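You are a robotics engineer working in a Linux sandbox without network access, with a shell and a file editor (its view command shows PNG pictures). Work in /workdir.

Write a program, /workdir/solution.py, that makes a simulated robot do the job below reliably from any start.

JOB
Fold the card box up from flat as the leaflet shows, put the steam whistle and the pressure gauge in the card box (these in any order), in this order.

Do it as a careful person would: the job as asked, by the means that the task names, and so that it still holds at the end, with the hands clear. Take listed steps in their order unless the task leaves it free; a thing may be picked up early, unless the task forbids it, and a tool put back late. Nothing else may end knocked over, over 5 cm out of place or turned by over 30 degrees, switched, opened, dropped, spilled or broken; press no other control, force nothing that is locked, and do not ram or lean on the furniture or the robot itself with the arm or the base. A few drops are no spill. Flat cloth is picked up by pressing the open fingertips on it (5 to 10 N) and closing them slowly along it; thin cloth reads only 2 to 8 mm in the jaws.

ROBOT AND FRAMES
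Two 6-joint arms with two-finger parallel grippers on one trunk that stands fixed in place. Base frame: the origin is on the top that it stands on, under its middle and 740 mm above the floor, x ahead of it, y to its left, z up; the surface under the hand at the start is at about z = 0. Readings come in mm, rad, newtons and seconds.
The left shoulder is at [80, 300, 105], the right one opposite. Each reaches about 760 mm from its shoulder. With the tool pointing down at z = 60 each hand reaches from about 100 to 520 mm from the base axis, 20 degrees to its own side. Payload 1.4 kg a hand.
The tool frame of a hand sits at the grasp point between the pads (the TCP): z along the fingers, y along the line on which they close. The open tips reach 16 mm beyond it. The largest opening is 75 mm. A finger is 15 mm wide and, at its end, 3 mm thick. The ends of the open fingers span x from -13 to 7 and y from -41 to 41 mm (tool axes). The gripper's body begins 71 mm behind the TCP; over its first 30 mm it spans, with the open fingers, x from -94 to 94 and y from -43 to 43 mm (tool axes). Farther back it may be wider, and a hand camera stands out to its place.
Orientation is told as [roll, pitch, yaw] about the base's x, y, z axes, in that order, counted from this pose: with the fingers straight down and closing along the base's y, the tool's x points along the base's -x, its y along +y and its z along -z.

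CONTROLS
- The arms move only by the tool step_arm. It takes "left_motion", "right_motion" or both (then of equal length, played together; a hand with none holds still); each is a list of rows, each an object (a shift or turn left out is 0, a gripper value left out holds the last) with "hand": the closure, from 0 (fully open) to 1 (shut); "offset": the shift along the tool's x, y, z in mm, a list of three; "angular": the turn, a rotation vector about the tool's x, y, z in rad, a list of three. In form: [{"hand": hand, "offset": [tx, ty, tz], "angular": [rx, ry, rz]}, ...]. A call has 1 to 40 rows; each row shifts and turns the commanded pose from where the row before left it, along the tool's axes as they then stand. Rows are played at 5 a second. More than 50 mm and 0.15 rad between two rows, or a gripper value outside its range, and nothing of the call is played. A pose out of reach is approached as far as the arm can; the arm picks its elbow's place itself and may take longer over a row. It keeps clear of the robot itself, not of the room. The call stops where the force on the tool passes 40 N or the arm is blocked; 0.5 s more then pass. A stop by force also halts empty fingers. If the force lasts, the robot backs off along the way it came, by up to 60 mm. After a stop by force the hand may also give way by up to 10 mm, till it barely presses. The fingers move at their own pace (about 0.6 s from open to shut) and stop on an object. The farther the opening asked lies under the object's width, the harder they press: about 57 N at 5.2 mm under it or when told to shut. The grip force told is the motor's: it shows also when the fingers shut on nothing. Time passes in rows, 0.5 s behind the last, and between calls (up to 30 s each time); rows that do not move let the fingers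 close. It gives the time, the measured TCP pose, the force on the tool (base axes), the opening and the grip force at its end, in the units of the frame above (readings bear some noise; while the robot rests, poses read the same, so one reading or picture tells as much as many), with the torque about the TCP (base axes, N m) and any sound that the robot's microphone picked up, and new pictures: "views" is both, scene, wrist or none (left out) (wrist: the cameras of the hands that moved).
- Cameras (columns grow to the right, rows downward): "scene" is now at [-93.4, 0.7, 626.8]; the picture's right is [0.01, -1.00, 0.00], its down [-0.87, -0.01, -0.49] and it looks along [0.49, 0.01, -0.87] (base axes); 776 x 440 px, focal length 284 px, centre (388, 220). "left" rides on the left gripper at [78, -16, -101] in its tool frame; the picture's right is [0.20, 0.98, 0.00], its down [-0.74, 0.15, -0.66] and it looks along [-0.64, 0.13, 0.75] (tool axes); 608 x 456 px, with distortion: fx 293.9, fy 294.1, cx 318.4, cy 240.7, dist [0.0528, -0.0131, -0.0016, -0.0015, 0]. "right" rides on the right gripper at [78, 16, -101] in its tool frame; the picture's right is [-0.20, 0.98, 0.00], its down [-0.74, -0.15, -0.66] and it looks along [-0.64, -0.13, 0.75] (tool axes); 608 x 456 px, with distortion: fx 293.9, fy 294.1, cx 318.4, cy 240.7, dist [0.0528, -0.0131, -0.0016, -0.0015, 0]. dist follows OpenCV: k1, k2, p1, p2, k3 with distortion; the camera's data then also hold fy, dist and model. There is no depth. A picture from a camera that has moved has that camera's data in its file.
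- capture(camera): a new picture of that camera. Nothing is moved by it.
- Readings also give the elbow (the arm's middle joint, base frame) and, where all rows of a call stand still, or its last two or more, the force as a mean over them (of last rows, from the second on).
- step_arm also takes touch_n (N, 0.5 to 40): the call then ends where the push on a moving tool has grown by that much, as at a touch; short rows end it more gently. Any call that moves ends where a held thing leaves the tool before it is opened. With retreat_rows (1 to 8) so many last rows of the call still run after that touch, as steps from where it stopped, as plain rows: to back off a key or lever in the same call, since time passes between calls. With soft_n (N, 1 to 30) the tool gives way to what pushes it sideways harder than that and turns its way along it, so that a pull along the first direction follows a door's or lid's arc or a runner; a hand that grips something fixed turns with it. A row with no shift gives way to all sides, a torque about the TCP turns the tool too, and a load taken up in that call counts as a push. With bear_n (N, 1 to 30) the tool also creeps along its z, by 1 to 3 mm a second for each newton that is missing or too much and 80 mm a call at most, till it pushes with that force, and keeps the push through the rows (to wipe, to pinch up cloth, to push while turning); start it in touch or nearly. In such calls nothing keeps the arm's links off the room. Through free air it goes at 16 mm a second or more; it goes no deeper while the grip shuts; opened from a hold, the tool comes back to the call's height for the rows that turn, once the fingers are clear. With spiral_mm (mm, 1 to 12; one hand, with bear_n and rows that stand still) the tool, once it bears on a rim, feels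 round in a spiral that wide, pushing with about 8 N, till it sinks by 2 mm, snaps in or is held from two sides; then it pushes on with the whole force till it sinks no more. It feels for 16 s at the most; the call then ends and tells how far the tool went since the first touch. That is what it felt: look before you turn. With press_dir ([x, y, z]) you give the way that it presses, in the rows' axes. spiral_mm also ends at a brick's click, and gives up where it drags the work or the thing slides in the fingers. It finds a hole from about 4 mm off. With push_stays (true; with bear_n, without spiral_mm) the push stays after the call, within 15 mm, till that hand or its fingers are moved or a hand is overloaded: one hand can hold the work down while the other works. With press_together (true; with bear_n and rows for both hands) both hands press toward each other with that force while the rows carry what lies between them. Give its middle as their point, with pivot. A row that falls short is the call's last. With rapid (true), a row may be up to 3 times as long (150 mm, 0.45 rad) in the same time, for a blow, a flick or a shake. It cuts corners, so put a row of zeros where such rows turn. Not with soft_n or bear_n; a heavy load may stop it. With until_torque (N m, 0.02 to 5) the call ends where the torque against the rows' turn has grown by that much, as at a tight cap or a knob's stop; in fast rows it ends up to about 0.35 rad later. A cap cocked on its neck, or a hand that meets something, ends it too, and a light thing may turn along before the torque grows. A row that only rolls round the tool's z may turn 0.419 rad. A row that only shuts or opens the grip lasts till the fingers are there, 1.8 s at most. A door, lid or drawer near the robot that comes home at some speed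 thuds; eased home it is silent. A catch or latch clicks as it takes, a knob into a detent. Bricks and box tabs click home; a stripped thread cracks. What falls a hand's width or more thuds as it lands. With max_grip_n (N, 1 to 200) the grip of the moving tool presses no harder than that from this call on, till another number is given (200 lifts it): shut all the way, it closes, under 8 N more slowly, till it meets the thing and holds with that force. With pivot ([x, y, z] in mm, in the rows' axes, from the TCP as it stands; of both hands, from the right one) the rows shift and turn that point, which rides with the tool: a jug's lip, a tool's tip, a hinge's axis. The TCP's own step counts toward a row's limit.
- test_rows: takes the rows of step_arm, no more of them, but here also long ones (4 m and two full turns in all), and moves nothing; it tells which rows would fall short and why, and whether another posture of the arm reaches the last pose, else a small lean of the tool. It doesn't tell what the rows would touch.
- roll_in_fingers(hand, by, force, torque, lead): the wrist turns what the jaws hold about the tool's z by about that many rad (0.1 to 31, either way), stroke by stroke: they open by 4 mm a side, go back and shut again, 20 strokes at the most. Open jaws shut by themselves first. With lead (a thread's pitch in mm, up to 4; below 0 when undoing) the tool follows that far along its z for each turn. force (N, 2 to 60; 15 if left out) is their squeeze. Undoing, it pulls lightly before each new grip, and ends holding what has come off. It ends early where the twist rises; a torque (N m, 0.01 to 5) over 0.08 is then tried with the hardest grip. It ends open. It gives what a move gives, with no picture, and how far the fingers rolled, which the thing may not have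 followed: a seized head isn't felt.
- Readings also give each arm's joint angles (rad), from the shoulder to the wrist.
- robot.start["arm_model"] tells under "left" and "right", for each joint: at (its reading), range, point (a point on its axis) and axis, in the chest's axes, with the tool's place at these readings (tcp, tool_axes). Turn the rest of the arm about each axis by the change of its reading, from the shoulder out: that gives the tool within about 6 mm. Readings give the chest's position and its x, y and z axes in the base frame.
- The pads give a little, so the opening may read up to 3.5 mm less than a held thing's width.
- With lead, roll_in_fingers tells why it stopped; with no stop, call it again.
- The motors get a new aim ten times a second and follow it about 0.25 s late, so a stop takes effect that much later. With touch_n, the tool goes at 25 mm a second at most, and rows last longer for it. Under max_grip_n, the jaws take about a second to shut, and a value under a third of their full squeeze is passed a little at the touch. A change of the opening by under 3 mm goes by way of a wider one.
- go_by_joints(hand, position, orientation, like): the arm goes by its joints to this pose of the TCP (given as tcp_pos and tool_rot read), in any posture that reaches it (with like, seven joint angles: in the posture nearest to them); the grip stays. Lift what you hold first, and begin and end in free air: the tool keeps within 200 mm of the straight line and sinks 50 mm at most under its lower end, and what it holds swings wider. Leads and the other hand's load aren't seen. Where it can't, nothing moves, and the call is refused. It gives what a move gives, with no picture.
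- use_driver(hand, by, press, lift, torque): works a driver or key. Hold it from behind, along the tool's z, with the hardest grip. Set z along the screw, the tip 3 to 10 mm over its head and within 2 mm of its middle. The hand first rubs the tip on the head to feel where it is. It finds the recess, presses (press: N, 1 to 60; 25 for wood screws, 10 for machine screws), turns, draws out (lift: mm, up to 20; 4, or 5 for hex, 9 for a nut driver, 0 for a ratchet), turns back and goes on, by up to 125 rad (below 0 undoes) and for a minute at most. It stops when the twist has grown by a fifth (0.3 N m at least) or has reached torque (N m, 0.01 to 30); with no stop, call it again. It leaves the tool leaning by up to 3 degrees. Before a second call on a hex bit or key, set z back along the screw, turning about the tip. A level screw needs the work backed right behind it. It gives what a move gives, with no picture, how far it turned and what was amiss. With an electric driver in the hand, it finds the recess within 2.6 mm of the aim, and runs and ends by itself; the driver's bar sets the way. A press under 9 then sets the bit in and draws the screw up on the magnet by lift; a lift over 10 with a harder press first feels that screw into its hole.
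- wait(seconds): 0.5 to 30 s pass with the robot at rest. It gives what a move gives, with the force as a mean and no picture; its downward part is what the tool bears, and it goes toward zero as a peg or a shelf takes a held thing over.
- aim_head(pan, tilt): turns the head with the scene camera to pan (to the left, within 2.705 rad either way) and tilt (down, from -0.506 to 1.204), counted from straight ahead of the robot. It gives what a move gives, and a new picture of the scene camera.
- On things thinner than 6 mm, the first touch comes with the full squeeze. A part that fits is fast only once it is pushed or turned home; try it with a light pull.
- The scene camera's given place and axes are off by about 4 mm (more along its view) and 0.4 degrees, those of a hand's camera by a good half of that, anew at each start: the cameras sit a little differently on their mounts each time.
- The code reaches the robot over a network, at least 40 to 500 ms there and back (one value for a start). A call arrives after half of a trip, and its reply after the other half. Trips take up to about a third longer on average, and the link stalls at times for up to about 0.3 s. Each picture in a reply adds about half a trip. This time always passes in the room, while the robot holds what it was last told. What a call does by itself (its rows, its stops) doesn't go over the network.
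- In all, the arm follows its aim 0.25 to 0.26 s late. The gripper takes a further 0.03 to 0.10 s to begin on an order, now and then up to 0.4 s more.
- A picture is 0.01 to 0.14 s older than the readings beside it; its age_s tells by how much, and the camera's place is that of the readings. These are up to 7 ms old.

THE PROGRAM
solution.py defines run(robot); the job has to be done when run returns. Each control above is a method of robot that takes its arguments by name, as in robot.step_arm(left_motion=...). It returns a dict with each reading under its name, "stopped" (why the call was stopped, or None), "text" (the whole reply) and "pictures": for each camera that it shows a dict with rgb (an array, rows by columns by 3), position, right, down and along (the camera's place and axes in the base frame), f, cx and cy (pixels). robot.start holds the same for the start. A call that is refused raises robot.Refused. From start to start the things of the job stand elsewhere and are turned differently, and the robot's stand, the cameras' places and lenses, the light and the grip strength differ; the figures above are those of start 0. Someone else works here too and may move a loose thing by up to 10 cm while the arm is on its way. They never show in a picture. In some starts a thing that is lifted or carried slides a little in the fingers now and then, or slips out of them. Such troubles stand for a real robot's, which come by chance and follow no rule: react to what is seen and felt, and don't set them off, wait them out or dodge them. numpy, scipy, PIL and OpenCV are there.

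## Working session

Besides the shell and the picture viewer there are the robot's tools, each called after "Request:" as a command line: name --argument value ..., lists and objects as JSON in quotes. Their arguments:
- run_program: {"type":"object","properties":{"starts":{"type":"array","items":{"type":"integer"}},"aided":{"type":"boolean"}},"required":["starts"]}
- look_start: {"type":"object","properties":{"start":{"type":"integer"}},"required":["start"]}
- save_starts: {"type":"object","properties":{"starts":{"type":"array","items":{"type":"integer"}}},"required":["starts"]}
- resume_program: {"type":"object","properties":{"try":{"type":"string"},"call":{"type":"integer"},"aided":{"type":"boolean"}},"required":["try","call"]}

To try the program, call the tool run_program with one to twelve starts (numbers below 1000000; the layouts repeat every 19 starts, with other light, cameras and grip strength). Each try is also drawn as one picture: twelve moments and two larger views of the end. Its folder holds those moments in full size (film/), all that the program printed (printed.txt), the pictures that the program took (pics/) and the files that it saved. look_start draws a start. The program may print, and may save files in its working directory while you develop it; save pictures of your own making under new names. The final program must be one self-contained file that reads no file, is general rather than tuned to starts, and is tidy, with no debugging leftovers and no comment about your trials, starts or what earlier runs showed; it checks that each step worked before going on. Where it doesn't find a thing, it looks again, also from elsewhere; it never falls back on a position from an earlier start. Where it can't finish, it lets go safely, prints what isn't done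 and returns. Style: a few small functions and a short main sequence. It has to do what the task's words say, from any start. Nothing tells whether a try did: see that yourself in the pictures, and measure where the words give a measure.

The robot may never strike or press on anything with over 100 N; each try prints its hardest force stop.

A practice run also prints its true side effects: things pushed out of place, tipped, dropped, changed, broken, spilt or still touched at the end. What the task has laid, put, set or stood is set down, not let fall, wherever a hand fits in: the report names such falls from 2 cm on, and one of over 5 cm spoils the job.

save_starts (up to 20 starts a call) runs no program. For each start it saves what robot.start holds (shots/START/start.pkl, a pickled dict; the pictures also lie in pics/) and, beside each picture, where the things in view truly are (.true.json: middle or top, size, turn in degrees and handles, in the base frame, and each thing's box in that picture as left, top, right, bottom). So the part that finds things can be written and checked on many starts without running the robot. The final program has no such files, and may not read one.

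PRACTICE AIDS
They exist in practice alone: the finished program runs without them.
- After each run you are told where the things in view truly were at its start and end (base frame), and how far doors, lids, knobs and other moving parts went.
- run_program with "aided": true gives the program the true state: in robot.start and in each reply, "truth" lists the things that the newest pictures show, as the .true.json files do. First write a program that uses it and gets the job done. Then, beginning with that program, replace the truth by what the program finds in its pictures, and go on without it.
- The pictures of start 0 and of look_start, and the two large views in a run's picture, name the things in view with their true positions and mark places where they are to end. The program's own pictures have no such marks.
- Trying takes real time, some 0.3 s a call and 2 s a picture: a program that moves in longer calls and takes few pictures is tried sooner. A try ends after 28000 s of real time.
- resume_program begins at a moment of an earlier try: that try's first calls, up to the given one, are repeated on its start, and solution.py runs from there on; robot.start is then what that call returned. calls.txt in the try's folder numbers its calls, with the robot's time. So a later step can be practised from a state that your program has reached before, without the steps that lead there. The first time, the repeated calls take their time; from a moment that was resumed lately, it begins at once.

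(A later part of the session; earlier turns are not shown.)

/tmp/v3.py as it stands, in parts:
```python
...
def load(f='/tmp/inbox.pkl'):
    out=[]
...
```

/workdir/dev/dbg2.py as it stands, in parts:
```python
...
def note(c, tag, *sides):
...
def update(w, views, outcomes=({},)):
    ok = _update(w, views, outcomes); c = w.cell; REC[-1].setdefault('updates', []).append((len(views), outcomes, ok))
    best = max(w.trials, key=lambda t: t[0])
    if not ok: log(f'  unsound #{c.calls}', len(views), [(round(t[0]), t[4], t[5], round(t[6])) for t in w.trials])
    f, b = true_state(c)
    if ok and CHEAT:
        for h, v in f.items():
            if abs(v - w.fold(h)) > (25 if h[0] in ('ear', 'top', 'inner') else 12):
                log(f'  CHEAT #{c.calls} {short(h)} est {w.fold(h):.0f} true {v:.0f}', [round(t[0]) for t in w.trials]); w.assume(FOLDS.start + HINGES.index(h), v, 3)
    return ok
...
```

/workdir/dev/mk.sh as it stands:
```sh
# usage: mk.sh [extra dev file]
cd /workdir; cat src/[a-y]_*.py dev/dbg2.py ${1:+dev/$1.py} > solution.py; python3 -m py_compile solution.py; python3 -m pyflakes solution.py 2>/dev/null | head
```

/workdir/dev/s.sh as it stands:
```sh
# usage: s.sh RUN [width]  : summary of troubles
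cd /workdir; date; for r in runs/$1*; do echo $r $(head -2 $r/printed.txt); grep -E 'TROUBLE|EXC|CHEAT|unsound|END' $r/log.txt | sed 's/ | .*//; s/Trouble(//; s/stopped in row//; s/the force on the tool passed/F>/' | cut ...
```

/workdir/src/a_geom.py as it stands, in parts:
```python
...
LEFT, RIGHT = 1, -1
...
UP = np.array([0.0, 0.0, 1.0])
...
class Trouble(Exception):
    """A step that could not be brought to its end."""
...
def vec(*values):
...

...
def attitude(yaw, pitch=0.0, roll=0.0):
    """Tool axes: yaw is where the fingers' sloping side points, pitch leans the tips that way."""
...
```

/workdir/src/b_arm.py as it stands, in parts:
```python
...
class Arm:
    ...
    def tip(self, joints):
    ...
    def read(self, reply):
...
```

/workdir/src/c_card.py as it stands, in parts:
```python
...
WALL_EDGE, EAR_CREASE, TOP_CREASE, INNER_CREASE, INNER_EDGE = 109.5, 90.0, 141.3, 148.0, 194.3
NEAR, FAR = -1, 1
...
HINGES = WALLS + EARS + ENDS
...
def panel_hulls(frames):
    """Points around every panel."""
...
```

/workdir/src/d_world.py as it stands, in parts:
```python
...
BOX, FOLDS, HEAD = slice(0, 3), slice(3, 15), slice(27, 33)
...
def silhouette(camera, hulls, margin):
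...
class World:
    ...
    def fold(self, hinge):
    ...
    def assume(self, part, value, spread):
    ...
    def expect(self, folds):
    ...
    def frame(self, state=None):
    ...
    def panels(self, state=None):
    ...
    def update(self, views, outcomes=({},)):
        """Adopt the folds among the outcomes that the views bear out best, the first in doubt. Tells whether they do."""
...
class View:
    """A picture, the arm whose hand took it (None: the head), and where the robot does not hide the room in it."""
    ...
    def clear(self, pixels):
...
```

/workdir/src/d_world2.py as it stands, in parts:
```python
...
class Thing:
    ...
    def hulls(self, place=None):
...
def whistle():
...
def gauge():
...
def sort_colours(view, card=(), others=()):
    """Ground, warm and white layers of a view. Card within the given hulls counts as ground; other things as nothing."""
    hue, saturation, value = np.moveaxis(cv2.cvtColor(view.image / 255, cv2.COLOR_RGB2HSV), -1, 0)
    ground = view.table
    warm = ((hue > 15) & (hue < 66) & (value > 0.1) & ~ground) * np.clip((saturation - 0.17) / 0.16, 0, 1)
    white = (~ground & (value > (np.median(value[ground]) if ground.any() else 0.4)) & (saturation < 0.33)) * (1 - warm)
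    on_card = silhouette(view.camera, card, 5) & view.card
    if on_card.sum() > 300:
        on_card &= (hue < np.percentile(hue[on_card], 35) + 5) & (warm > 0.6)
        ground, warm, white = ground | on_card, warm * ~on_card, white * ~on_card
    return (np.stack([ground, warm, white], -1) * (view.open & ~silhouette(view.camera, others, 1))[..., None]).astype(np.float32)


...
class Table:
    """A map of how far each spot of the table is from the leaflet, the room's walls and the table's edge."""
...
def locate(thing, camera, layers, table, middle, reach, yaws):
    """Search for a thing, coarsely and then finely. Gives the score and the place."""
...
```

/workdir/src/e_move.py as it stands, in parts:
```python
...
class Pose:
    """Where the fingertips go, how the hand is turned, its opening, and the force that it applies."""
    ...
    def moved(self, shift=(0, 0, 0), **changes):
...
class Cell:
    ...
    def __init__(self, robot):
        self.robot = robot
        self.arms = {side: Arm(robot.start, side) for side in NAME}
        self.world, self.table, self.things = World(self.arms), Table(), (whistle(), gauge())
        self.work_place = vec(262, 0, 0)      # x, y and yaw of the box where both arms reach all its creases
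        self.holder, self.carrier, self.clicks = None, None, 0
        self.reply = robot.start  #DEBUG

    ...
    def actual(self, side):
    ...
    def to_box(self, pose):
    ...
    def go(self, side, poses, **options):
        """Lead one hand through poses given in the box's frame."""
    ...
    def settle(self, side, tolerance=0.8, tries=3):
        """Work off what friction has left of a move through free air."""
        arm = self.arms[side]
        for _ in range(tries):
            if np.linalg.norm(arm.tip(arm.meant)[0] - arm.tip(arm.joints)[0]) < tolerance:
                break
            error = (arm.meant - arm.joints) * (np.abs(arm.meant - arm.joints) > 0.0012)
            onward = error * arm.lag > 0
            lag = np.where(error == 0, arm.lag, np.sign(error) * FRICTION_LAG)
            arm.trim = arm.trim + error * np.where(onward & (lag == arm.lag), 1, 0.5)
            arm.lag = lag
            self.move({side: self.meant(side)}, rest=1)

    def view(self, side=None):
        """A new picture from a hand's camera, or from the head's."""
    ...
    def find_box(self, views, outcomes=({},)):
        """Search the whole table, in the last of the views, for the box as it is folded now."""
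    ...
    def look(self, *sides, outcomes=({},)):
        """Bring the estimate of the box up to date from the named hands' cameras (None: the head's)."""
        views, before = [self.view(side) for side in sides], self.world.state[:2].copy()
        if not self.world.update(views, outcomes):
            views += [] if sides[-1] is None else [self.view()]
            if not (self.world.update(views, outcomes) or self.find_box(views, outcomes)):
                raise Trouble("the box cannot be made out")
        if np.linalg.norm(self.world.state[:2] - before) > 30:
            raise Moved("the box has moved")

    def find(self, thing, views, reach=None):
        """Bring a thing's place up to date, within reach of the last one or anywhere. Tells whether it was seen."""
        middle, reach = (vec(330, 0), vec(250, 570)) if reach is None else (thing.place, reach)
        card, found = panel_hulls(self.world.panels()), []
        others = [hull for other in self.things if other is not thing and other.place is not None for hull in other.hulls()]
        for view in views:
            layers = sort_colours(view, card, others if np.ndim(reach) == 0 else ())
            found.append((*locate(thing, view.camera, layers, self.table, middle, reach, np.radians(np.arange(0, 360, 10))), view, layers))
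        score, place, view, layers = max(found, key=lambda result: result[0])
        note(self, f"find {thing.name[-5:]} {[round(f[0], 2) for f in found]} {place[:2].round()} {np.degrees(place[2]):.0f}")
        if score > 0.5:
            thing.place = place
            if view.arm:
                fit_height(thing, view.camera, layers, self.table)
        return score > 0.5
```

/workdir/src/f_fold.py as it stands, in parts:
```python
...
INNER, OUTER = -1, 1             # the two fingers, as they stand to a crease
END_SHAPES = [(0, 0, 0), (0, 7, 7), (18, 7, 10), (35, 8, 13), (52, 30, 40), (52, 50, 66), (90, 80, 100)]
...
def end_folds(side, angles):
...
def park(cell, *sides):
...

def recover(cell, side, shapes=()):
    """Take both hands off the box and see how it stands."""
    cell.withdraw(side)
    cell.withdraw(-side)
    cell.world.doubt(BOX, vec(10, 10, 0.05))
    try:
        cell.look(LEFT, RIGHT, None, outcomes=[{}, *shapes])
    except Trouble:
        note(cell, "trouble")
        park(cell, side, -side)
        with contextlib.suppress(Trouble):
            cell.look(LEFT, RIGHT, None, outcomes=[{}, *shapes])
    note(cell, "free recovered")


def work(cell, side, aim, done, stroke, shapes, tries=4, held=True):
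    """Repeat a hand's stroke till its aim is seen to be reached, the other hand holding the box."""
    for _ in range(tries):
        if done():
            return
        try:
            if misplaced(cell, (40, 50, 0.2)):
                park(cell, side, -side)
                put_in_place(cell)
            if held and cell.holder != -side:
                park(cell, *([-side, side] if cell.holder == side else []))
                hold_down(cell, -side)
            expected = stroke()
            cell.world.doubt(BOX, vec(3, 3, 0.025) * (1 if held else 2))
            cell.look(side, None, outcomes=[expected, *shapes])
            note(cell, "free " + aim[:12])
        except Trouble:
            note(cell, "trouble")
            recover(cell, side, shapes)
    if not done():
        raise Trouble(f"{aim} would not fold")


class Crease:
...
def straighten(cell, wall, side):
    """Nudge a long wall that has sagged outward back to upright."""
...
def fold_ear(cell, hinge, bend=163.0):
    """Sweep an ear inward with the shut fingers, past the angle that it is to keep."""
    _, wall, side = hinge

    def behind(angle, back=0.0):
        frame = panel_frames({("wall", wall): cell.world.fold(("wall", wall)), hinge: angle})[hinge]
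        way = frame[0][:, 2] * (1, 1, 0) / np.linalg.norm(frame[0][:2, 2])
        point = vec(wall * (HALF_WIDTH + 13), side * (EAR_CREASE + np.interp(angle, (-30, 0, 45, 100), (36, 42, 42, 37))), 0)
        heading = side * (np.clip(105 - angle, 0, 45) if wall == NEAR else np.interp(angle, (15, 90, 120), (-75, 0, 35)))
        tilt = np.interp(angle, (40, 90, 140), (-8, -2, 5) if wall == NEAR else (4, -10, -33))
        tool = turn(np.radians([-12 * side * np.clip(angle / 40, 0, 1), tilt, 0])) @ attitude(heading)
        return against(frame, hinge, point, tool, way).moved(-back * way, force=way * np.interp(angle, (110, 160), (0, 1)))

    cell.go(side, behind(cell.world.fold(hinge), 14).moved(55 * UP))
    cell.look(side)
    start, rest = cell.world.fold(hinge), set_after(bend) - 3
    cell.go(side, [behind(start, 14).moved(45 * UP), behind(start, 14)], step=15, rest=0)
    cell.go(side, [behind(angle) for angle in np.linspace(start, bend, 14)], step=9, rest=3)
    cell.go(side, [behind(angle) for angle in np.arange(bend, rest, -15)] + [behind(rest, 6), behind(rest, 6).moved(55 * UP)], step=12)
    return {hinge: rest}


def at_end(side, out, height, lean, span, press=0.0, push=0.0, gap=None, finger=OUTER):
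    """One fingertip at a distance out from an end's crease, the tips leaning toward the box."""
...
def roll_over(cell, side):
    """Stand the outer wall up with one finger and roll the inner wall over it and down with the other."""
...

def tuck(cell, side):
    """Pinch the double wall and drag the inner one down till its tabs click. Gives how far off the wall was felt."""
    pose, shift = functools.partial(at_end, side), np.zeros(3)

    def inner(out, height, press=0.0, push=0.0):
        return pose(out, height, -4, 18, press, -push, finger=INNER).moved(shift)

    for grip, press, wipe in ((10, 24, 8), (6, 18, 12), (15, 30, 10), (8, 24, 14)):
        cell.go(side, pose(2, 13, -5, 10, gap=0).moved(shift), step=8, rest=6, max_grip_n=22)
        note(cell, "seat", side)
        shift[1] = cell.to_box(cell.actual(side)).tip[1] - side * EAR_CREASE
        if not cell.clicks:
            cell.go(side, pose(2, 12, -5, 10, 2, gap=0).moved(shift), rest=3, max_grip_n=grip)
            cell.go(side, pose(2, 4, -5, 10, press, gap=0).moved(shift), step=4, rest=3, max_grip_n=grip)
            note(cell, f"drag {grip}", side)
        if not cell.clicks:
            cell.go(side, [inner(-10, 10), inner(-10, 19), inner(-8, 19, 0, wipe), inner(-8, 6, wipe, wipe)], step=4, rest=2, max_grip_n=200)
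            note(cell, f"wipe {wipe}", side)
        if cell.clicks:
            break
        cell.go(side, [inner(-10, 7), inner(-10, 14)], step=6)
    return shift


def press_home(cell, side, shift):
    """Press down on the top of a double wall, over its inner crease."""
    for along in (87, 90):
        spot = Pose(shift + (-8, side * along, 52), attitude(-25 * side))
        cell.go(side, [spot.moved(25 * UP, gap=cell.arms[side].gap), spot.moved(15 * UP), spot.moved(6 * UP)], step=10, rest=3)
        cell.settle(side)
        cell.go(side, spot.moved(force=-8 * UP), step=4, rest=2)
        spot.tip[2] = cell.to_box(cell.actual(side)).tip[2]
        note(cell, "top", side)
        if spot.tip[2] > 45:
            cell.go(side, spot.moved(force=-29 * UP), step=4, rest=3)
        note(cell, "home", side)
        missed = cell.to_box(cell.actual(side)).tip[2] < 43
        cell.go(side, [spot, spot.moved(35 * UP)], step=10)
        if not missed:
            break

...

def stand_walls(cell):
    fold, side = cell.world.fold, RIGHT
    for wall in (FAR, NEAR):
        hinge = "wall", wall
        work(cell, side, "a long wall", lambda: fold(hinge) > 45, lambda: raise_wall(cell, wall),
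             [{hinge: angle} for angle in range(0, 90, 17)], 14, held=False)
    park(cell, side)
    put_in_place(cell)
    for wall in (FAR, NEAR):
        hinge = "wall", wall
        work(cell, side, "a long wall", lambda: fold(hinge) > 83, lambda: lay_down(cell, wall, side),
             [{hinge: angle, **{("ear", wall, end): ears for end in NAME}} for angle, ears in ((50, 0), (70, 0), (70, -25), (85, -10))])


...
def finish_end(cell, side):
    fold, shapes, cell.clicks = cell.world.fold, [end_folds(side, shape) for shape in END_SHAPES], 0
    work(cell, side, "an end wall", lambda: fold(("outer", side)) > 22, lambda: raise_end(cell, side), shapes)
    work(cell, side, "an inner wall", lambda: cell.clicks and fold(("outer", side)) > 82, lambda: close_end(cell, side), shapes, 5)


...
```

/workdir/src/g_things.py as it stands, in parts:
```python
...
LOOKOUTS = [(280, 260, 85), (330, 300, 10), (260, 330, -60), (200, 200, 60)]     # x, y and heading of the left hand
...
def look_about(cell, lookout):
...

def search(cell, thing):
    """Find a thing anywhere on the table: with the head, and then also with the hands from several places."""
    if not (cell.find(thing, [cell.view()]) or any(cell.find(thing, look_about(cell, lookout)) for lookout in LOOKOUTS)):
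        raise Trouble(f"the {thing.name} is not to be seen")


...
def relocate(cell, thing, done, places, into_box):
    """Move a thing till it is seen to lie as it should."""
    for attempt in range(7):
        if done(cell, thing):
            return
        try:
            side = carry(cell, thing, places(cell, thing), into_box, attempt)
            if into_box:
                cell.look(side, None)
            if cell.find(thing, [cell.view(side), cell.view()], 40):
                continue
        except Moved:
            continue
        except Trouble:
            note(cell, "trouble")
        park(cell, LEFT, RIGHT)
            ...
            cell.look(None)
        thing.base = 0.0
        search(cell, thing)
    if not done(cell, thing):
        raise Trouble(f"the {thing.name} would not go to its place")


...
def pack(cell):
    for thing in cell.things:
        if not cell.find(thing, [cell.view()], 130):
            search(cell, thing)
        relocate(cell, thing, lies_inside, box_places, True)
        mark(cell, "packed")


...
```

```bash
cd /workdir; cat > /tmp/v5.py <<'E'
exec(open('/tmp/v3.py').read().split("if __name__")[0])
D=load()
def sort2(view, card=(), others=(), dh=3.5, weak=0.35):
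    hue, saturation, value = np.moveaxis(cv2.cvtColor(view.image / 255, cv2.COLOR_RGB2HSV), -1, 0)
    ground = view.table
    warm = ((hue > 15) & (hue < 66) & (value > 0.1) & ~ground) * np.clip((saturation - 0.17) / 0.16, 0, 1)
    white = (~ground & (value > (np.median(value[ground]) if ground.any() else 0.4)) & (saturation < 0.33)) * (1 - warm)
    on_card = silhouette(view.camera, card, 5) & view.card
    if on_card.sum() > 300:
        share = on_card * (warm > 0.6) * np.clip((np.percentile(hue[on_card], 35) + dh + 1 - hue) / 2, 0, 1)
        ground, warm, white = ground + weak * share, warm * (1-share), white * (1-share)
    return (np.stack([ground, warm, white], -1) * (view.open & ~silhouette(view.camera, others, 1))[..., None]).astype(np.float32)
sel={(1,476):'W',(1,480):'W',(1,514):'WG',(7,443):'W',(7,447):'W',(11,426):'W',(11,458):'WG',(11,462):'WG',(16,468):'W',(16,472):'W',(16,441):'',(7,403):'',(1,451):'',(11,392):''}
for s,n,w,views in D:
    if (s,n) not in sel: continue
    ok=w.update(views); views=[View(w,v.picture,v.arm) for v in views]
    R,o=w.frame(); H=panel_hulls(w.panels())
    line=f'{s} {n} {sel[s,n]:2s}'
    for v in views:
      line+=' || '+('hand' if v.arm else 'head')
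      for dh,weak in ((5,1),(3.5,1),(3.5,0.5),(4.5,0.5)):
        W,G=whistle(),gauge(); W.base=G.base=3; Y=np.radians(np.arange(0,360,10))
        sw,W.place=locate(W,v.camera,sort2(v,H,(),dh,weak),Table(),o+R@vec(26,0,0),30,Y)
        sg,G.place=locate(G,v.camera,sort2(v,H,W.hulls() if 'W' in sel[s,n] else (),dh,weak),Table(),o+R@vec(-25,0,0),30,Y)
        line+=f'  {sw:.2f}/{sg:.2f}'
    print(line)
E
time python3 /tmp/v5.py; sed -n '/\[laid/p;/long wall/p' runs/045_start4/log.txt | tail -9 | sed 's/ W=.*//' | cut -c1-170
```

```text
1 451    || head  -0.30/-0.36  -0.23/-0.33  -0.07/-0.13  -0.08/-0.15
1 476 W  || hand  0.18/-0.10  0.47/-0.09  0.49/-0.05  0.35/-0.05 || head  0.24/0.03  0.32/0.03  0.29/0.02  0.26/0.02
1 480 W  || head  0.54/-0.04  0.65/-0.04  0.61/0.01  0.60/-0.02
1 514 WG || head  0.50/0.28  0.68/0.35  0.64/0.39  0.56/0.35
7 403    || head  -0.40/-0.39  -0.35/-0.37  -0.16/-0.15  -0.17/-0.17
7 443 W  || hand  0.32/0.01  0.50/-0.10  0.52/-0.05  0.43/0.01 || head  0.31/0.00  0.37/0.01  0.34/0.00  0.30/-0.00
7 447 W  || head  0.39/-0.06  0.57/-0.06  0.54/-0.03  0.47/-0.03
11 392    || head  -0.25/-0.20  -0.20/-0.14  -0.03/-0.01  -0.06/-0.01
11 426 W  || hand  0.66/-0.17  0.79/-0.17  0.73/-0.09  0.68/-0.09 || head  0.29/-0.21  0.31/-0.17  0.30/-0.02  0.29/-0.03
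11 458 WG || hand  0.43/0.61  0.48/0.62  0.47/0.59  0.45/0.58 || head  0.05/0.33  0.06/0.35  0.06/0.38  0.05/0.37
11 462 WG || head  0.46/0.52  0.59/0.52  0.58/0.50  0.54/0.50
16 441    || head  -0.36/-0.39  -0.30/-0.36  -0.08/-0.15  -0.10/-0.17
16 468 W  || hand  0.28/-0.12  0.50/-0.10  0.51/-0.04  0.40/-0.05 || head  0.13/-0.05  0.24/0.03  0.24/0.01  0.17/0.02
16 472 W  || head  0.37/-0.07  0.55/-0.05  0.53/-0.01  0.45/-0.03
[free a long wall] 400s #272 | N=72 F=90 efl=-40 efr=-40 box=254,-11,2,-90,0
[laid] 412s #279 | r (-22,-56,15) e(14,18,-3) F(-9,1,19) w=0 | N=161 F=90 enl=-79 efl=-40 enr=-79 efr=-40 box=254,-11,2,-90,0
[free a long wall] 417s #282 | N=82 F=90 enl=-38 efl=-39 enr=-36 efr=-39 box=252,-11,2,-91,0
[laid] 430s #289 | r (-19,-65,2) e(46,5,-15) F(1,-0,2) w=0 | N=91 F=90 enl=-38 efl=-39 enr=-36 efr=-39 box=252,-11,2,-91,0
[free a long wall] 435s #292 | N=81 F=90 enl=-36 efl=-39 enr=-34 efr=-39 box=251,-11,2,-92,0
[laid] 448s #299 | r (-18,-65,2) e(46,5,-15) F(1,0,3) w=0 | N=91 F=90 enl=-37 efl=-39 enr=-36 efr=-39 box=251,-11,2,-92,0
[free a long wall] 453s #302 | N=81 F=90 enl=-36 efl=-39 enr=-34 efr=-39 box=249,-11,2,-93,0
[laid] 466s #309 | r (-19,-55,17) e(27,19,-1) F(-7,0,17) w=0 | N=161 F=90 enl=-79 efl=-39 enr=-79 efr=-39 box=249,-11,2,-93,0
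[free a long wall] 470s #312 | N=82 F=90 enl=-42 efl=-39 enr=-40 efr=-39 box=247,-11,2,-94,0
real	1m29.166s
user	1m23.726s
sys	0m4.906s
```

```bash
cd /workdir; python3 - <<'E'
def sub(f, a, b):
    s=open(f).read(); assert s.count(a)==1, (f, a, s.count(a)); open(f,'w').write(s.replace(a,b))
f='src/d_world2.py'
sub(f,'''        on_card &= (hue < np.percentile(hue[on_card], 35) + 5) & (warm > 0.6)
        ground, warm, white = ground | on_card, warm * ~on_card, white * ~on_card
''','''        share = (on_card & (warm > 0.6)) * np.clip((np.percentile(hue[on_card], 35) + 4.5 - hue) / 2, 0, 1)
        ground, warm, white = ground + share, warm * (1 - share), white * (1 - share)
''')
f='src/e_move.py'
sub(f,'''        self.holder, self.carrier, self.clicks = None, None, 0
''','''        self.holder = self.carrier = None     # the hand that holds the box down, and the one that carries a thing
        self.clicks, self.pressed = 0, False  # what was heard and felt of the end wall in work
        self.shapes = []                      # the folds that the flap in work may have sprung to
''')
sub(f,'''            if not (self.world.update(views, outcomes) or self.find_box(views, outcomes)):
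''','''            outcomes = [outcomes[0], *self.shapes]
            if not (self.world.update(views, outcomes) or self.find_box(views, outcomes)):
''')
sub(f,'''    def find(self, thing, views, reach=None):''','''    def find(self, thing, views, reach=None, least=0.5):''')
sub(f,'''        if score > 0.5:
            thing.place = place
            if view.arm:''','''        if score > least:
            thing.place = place
            if view.arm:''')
sub(f,'''        return score > 0.5''','''        return score > least''')
f='src/f_fold.py'
sub(f,'''def recover(cell, side, shapes=()):''','''def recover(cell, side):''')
sub(f,'''    try:
        cell.look(LEFT, RIGHT, None, outcomes=[{}, *shapes])
    except Trouble:
        note(cell, "trouble")
        park(cell, side, -side)
        with contextlib.suppress(Trouble):
            cell.look(LEFT, RIGHT, None, outcomes=[{}, *shapes])
''','''    try:
        cell.look(LEFT, RIGHT, None, outcomes=[{}, *cell.shapes])
    except Trouble:
        note(cell, "trouble")
        park(cell, side, -side)
        with contextlib.suppress(Trouble):
            cell.look(LEFT, RIGHT, None, outcomes=[{}, *cell.shapes])
''')
sub(f,'''    for _ in range(tries):
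        if done():
            return
        try:
''','''    cell.shapes = shapes
    for _ in range(tries):
        if done():
            break
        try:
''')
sub(f,'''            recover(cell, side, shapes)
    if not done():''','''            recover(cell, side)
    cell.shapes = []
    if not done():''')
sub(f,'''    cell.go(side, [behind(angle) for angle in np.arange(bend, rest, -15)] + [behind(rest, 6), behind(rest, 6).moved(55 * UP)], step=12)
''','''    clear = behind(rest, 6).moved(55 * UP)
    cell.go(side, [behind(angle) for angle in np.arange(bend, rest, -15)] + [behind(rest, 6), clear], step=12, rest=0)
    cell.go(side, clear.moved(vec(45 * (wall == NEAR), 0, 5)))
''')
s=open(f).read()
old=s[s.index('def tuck('):s.index('def stand_walls')]
new='''def tuck(cell, side):
    """Pinch the double wall and drag the inner one down, then wipe it down with one finger, till its tabs click."""
    shift = np.zeros(3)

    def pinch(height, press=0.0):
        return at_end(side, 2, height, -5, 10, press, gap=0).moved(shift)

    def inner(out, height, press=0.0, push=0.0):
        return at_end(side, out, height, -4, 18, press, -push, finger=INNER).moved(shift)

    for grip, press, wipe in ((10, 24, 12), (0, 0, 14), (13, 28, 12), (0, 0, 16)):
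        cell.go(side, pinch(13), step=8, rest=6, max_grip_n=22)
        note(cell, "seat", side)
        shift[1] = cell.to_box(cell.actual(side)).tip[1] - side * EAR_CREASE
        if grip and not cell.clicks:
            cell.go(side, pinch(12, 2), rest=3, max_grip_n=grip)
            cell.go(side, pinch(4, press), step=4, rest=3, max_grip_n=grip)
            note(cell, f"drag {grip}", side)
            cell.go(side, pinch(max(cell.actual(side).tip[2], 6)), rest=2, max_grip_n=grip)
        if not cell.clicks:
            cell.go(side, [inner(-10, 10), inner(-10, 19), inner(-8, 19, 0, wipe), inner(-8, 6, wipe, wipe)], step=4, rest=2, max_grip_n=200)
            note(cell, f"wipe {wipe}", side)
            cell.go(side, [inner(-10, 7), inner(-10, 14)], step=6)
        if cell.clicks:
            break
    poses = (2, 12, 0, 10, 0, 0, cell.arms[side].gap), (8, 12, 0, 22), (14, 12, 0, 36), (28, 14, 10, 62), (34, 80, 10, 70)
    cell.go(side, [at_end(side, *pose).moved(shift) for pose in poses], step=10, max_grip_n=200)


def press_home(cell, side):
    """Press down on the top of a standing double wall, over its inner crease. Tells whether the wall was felt there."""
    for along in (87, 90, 84):
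        spot = Pose((-8, side * along, 52), attitude(-25 * side))
        cell.go(side, [spot.moved(30 * UP, gap=cell.arms[side].gap), spot.moved(15 * UP)], step=15, rest=3)
        cell.look(side)
        cell.go(side, spot.moved(6 * UP), step=10)
        cell.settle(side)
        cell.go(side, spot.moved(force=-8 * UP), step=4, rest=2)
        spot.tip[2] = cell.actual(side).tip[2]
        note(cell, "top", side)
        if spot.tip[2] > 45:
            cell.go(side, spot.moved(force=-29 * UP), step=4, rest=3)
        note(cell, "home", side)
        felt = cell.actual(side).tip[2] > 42
        cell.go(side, [spot, spot.moved(35 * UP)], step=10)
        if felt:
            return True
    return False


def close_end(cell, side):
    """Roll an end's inner wall in, unless it stands there already, and press it home."""
    if cell.world.fold(("outer", side)) < 82 or cell.pressed:
        for wall in (NEAR, FAR):
            if cell.world.fold(("wall", wall)) < 88.5:
                straighten(cell, wall, side)
        cell.clicks, cell.pressed = 0, False
        roll_over(cell, side)
        tuck(cell, side)
        if not cell.clicks:
            return end_folds(side, END_SHAPES[-2])
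        cell.world.expect(end_folds(side, END_SHAPES[-1]))
    cell.pressed = press_home(cell, side)
    return end_folds(side, (90, 90, 90))


'''
open(f,'w').write(s.replace(old,new))
sub(f,'lambda: fold(hinge) > 83, lambda: lay_down','lambda: fold(hinge) > 76, lambda: lay_down')
sub(f,'''    fold, shapes, cell.clicks = cell.world.fold, [end_folds(side, shape) for shape in END_SHAPES], 0
''','''    fold, shapes = cell.world.fold, [end_folds(side, shape) for shape in END_SHAPES]
    cell.clicks, cell.pressed = 0, False
''')
sub(f,'''lambda: cell.clicks and fold(("outer", side)) > 82, lambda: close_end(cell, side), shapes, 5)''','''lambda: cell.clicks and cell.pressed and fold(("outer", side)) > 82,
         lambda: close_end(cell, side), shapes, 7)''')
f='src/g_things.py'
sub(f,'''            if cell.find(thing, [cell.view(side), cell.view()], 40):
                continue
''','''            if cell.find(thing, [cell.view(side), cell.view()], 40, 0.25):
                continue
''')
sub(f,'''        thing.base = 0.0
        search(cell, thing)
''','''        thing.base = 0.0
        search(cell, thing)
''')
sub(f,'''    if not (cell.find(thing, [cell.view()]) or any(cell.find(thing, look_about(cell, lookout)) for lookout in LOOKOUTS)):
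        raise Trouble(f"the {thing.name} is not to be seen")
''','''    for lookout in [None] + LOOKOUTS:
        views = look_about(cell, lookout) if lookout else [cell.view()]
        if cell.find(thing, views) or thing.place is not None and cell.find(thing, views, 40, 0.3):
            return
    raise Trouble(f"the {thing.name} is not to be seen")
''')
sub(f,'''        if not cell.find(thing, [cell.view()], 130):
            search(cell, thing)
        relocate''','''        search(cell, thing)
        relocate''')
E
grep -n "def pack" -A8 src/g_things.py; sh dev/mk.sh; cat dev/dry.py | head -50
```

```text
258:def pack(cell):
259-    for thing in cell.things:
260-        search(cell, thing)
261-        relocate(cell, thing, lies_inside, box_places, True)
262-        mark(cell, "packed")
263-
264-
265-# ---------------------------------------------------------------- the job
266-
# dry run of solution.py against an ideal robot that always succeeds: python3 dev/dry.py START
import sys, os, pickle, json, glob, time, numpy as np
os.makedirs('/tmp/dry', exist_ok=True); os.chdir('/tmp/dry')
G = {}; exec(compile(open('/workdir/solution.py').read(), 'solution.py', 'exec'), G)
s = int(sys.argv[1]); S = pickle.load(open(f'/workdir/shots/{s}/start.pkl', 'rb'))
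T = json.load(open(sorted(glob.glob(f'/workdir/shots/{s}/pics/*scene*.true.json'))[0])); T = {t['name']: t for t in (T if isinstance(T, list) else T['things'])}
G['LOG'] = open(f'log{s}.txt', 'w'); cells = []; init = G['Cell'].__init__
def new(c, r): cells.append(c); init(c, r)
G['Cell'].__init__ = new
class Mock:
    start = S; clock = 0
    class Refused(Exception): pass
    def __getattr__(m, name):
        def call(**kw):
            r = {k: v for k, v in S.items() if k not in ('truth', 'pictures')}; r['stopped'] = None; c = cells[0]
            if name == 'capture': return dict(pictures={kw['camera']: S['pictures'][kw['camera']]})
            for k in ('left_motion', 'right_motion'):
                for row in kw.get(k, []): assert np.linalg.norm(row['offset']) <= 50 and np.linalg.norm(row['angular']) <= .15, row
            Mock.clock += 1; r['clock'] = Mock.clock; names = [f.name for f in G['traceback'].extract_stack()]
            if 'tuck' in names and kw.get('max_grip_n') == 6: r['heard'] = 'click, click'
            for side, a in c.arms.items():
                j = a.meant
                if 'feel_down' in names and c.meant(side).tip[2] < 0: j = c.reach(side, [c.meant(side).moved((0, 0, -c.meant(side).tip[2]))])[0][0]
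                r[a.name + '_joint angles'] = np.insert(j, 2, 0).tolist(); r[a.name + '_width'] = a.gap
                if a.gap == 0 and kw.get('max_grip_n', 200) < 100: r[a.name + '_width'] = max(0, a.width - 1)
                if a.gap == 0 and 'carry' in names and a.width > 5: r[a.name + '_width'] = [f for f, _ in G['traceback'].walk_stack(None) if f.f_code.co_name == 'carry'][0].f_locals['thing'].width - 2
            return r
        return call
def look(c, *a, outcomes=({},)):
    o = {h: (max(v, c.world.fold(h) + 25) if h[0] == 'wall' and v < 80 else v) for h, v in outcomes[0].items()}; c.world.expect(o)
def find(c, thing, views, reach=None):
    if thing.place is None:
        t = T[thing.name]; yaw = np.radians(t['yaw']); thing.place = np.r_[t['centre'][:2] + (G['turn'](G['UP'] * yaw) @ [0, 9.5 * (thing.width > 30), 0])[:2], yaw]
    return True
G['Cell'].look = look; G['Cell'].find = find
fb = G['Cell'].find_box
def find_box(c, views, o=({},)):
    for a in c.arms.values(): a.j = a.joints; a.joints = a.home
    views[-1].__init__(c.world, views[-1].picture, None); r = fb(c, views, o)
    for a in c.arms.values(): a.joints = a.j
    return r
G['Cell'].find_box = find_box
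t0 = time.time(); G['run'](Mock())
L = open(f'log{s}.txt').read().splitlines(); print(s, len(L), 'lines;', Mock.clock, 'calls', round(time.time() - t0), 's'); print('\n'.join('   ' + l.split('|')[0][:200] for l in L if 'EXC' in l or 'TROUBLE' in l or 'plan' in l))
```

```bash
cd /workdir; python3 - <<'E'
s=open('dev/dbg2.py').read()
s=s.replace("[round(t[0]) for t in w.trials]); w.assume(FOLDS.start + HINGES.index(h), v, 3)","[round(t[0] - best[0]) for t in w.trials])").replace("CHEAT #","WRONG #").replace("(round(t[0]), t[4], t[5], round(t[6]))","(int(t[4]), int(t[5]), round(t[6]))")
open('dev/dbg2.py','w').write(s)
s=open('dev/dry.py').read()
s=s.replace("def find(c, thing, views, reach=None):","def find(c, thing, views, reach=None, least=0):").replace("kw.get('max_grip_n') == 6","kw.get('max_grip_n') == 13")
open('dev/dry.py','w').write(s)
E
sed -i 's/CHEAT/WRONG/' dev/s.sh; sh dev/mk.sh; (python3 dev/dry.py 2 & python3 dev/dry.py 5; wait)
```

```text
5 76 lines; 218 calls 10 s
   [plan 24 left h-90 p0 g75 [288.   0.   0.]] 183s #190 
   [plan 30 right h50 p15 g75 [237.    0.   -0.4]] 199s #211 
2 88 lines; 246 calls 15 s
   [plan 5 left h-90 p0 g75 [320.  340.    1.6]] 2s #8 
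   [plan 11 right h50 p0 g75 [ 320.  -400.     4.7]] 16s #26 
   [plan 23 left h-90 p0 g75 [288.   0.   0.]] 211s #226 
   [plan 28 right h50 p15 g75 [237.    0.   -0.4]] 227s #247 
```

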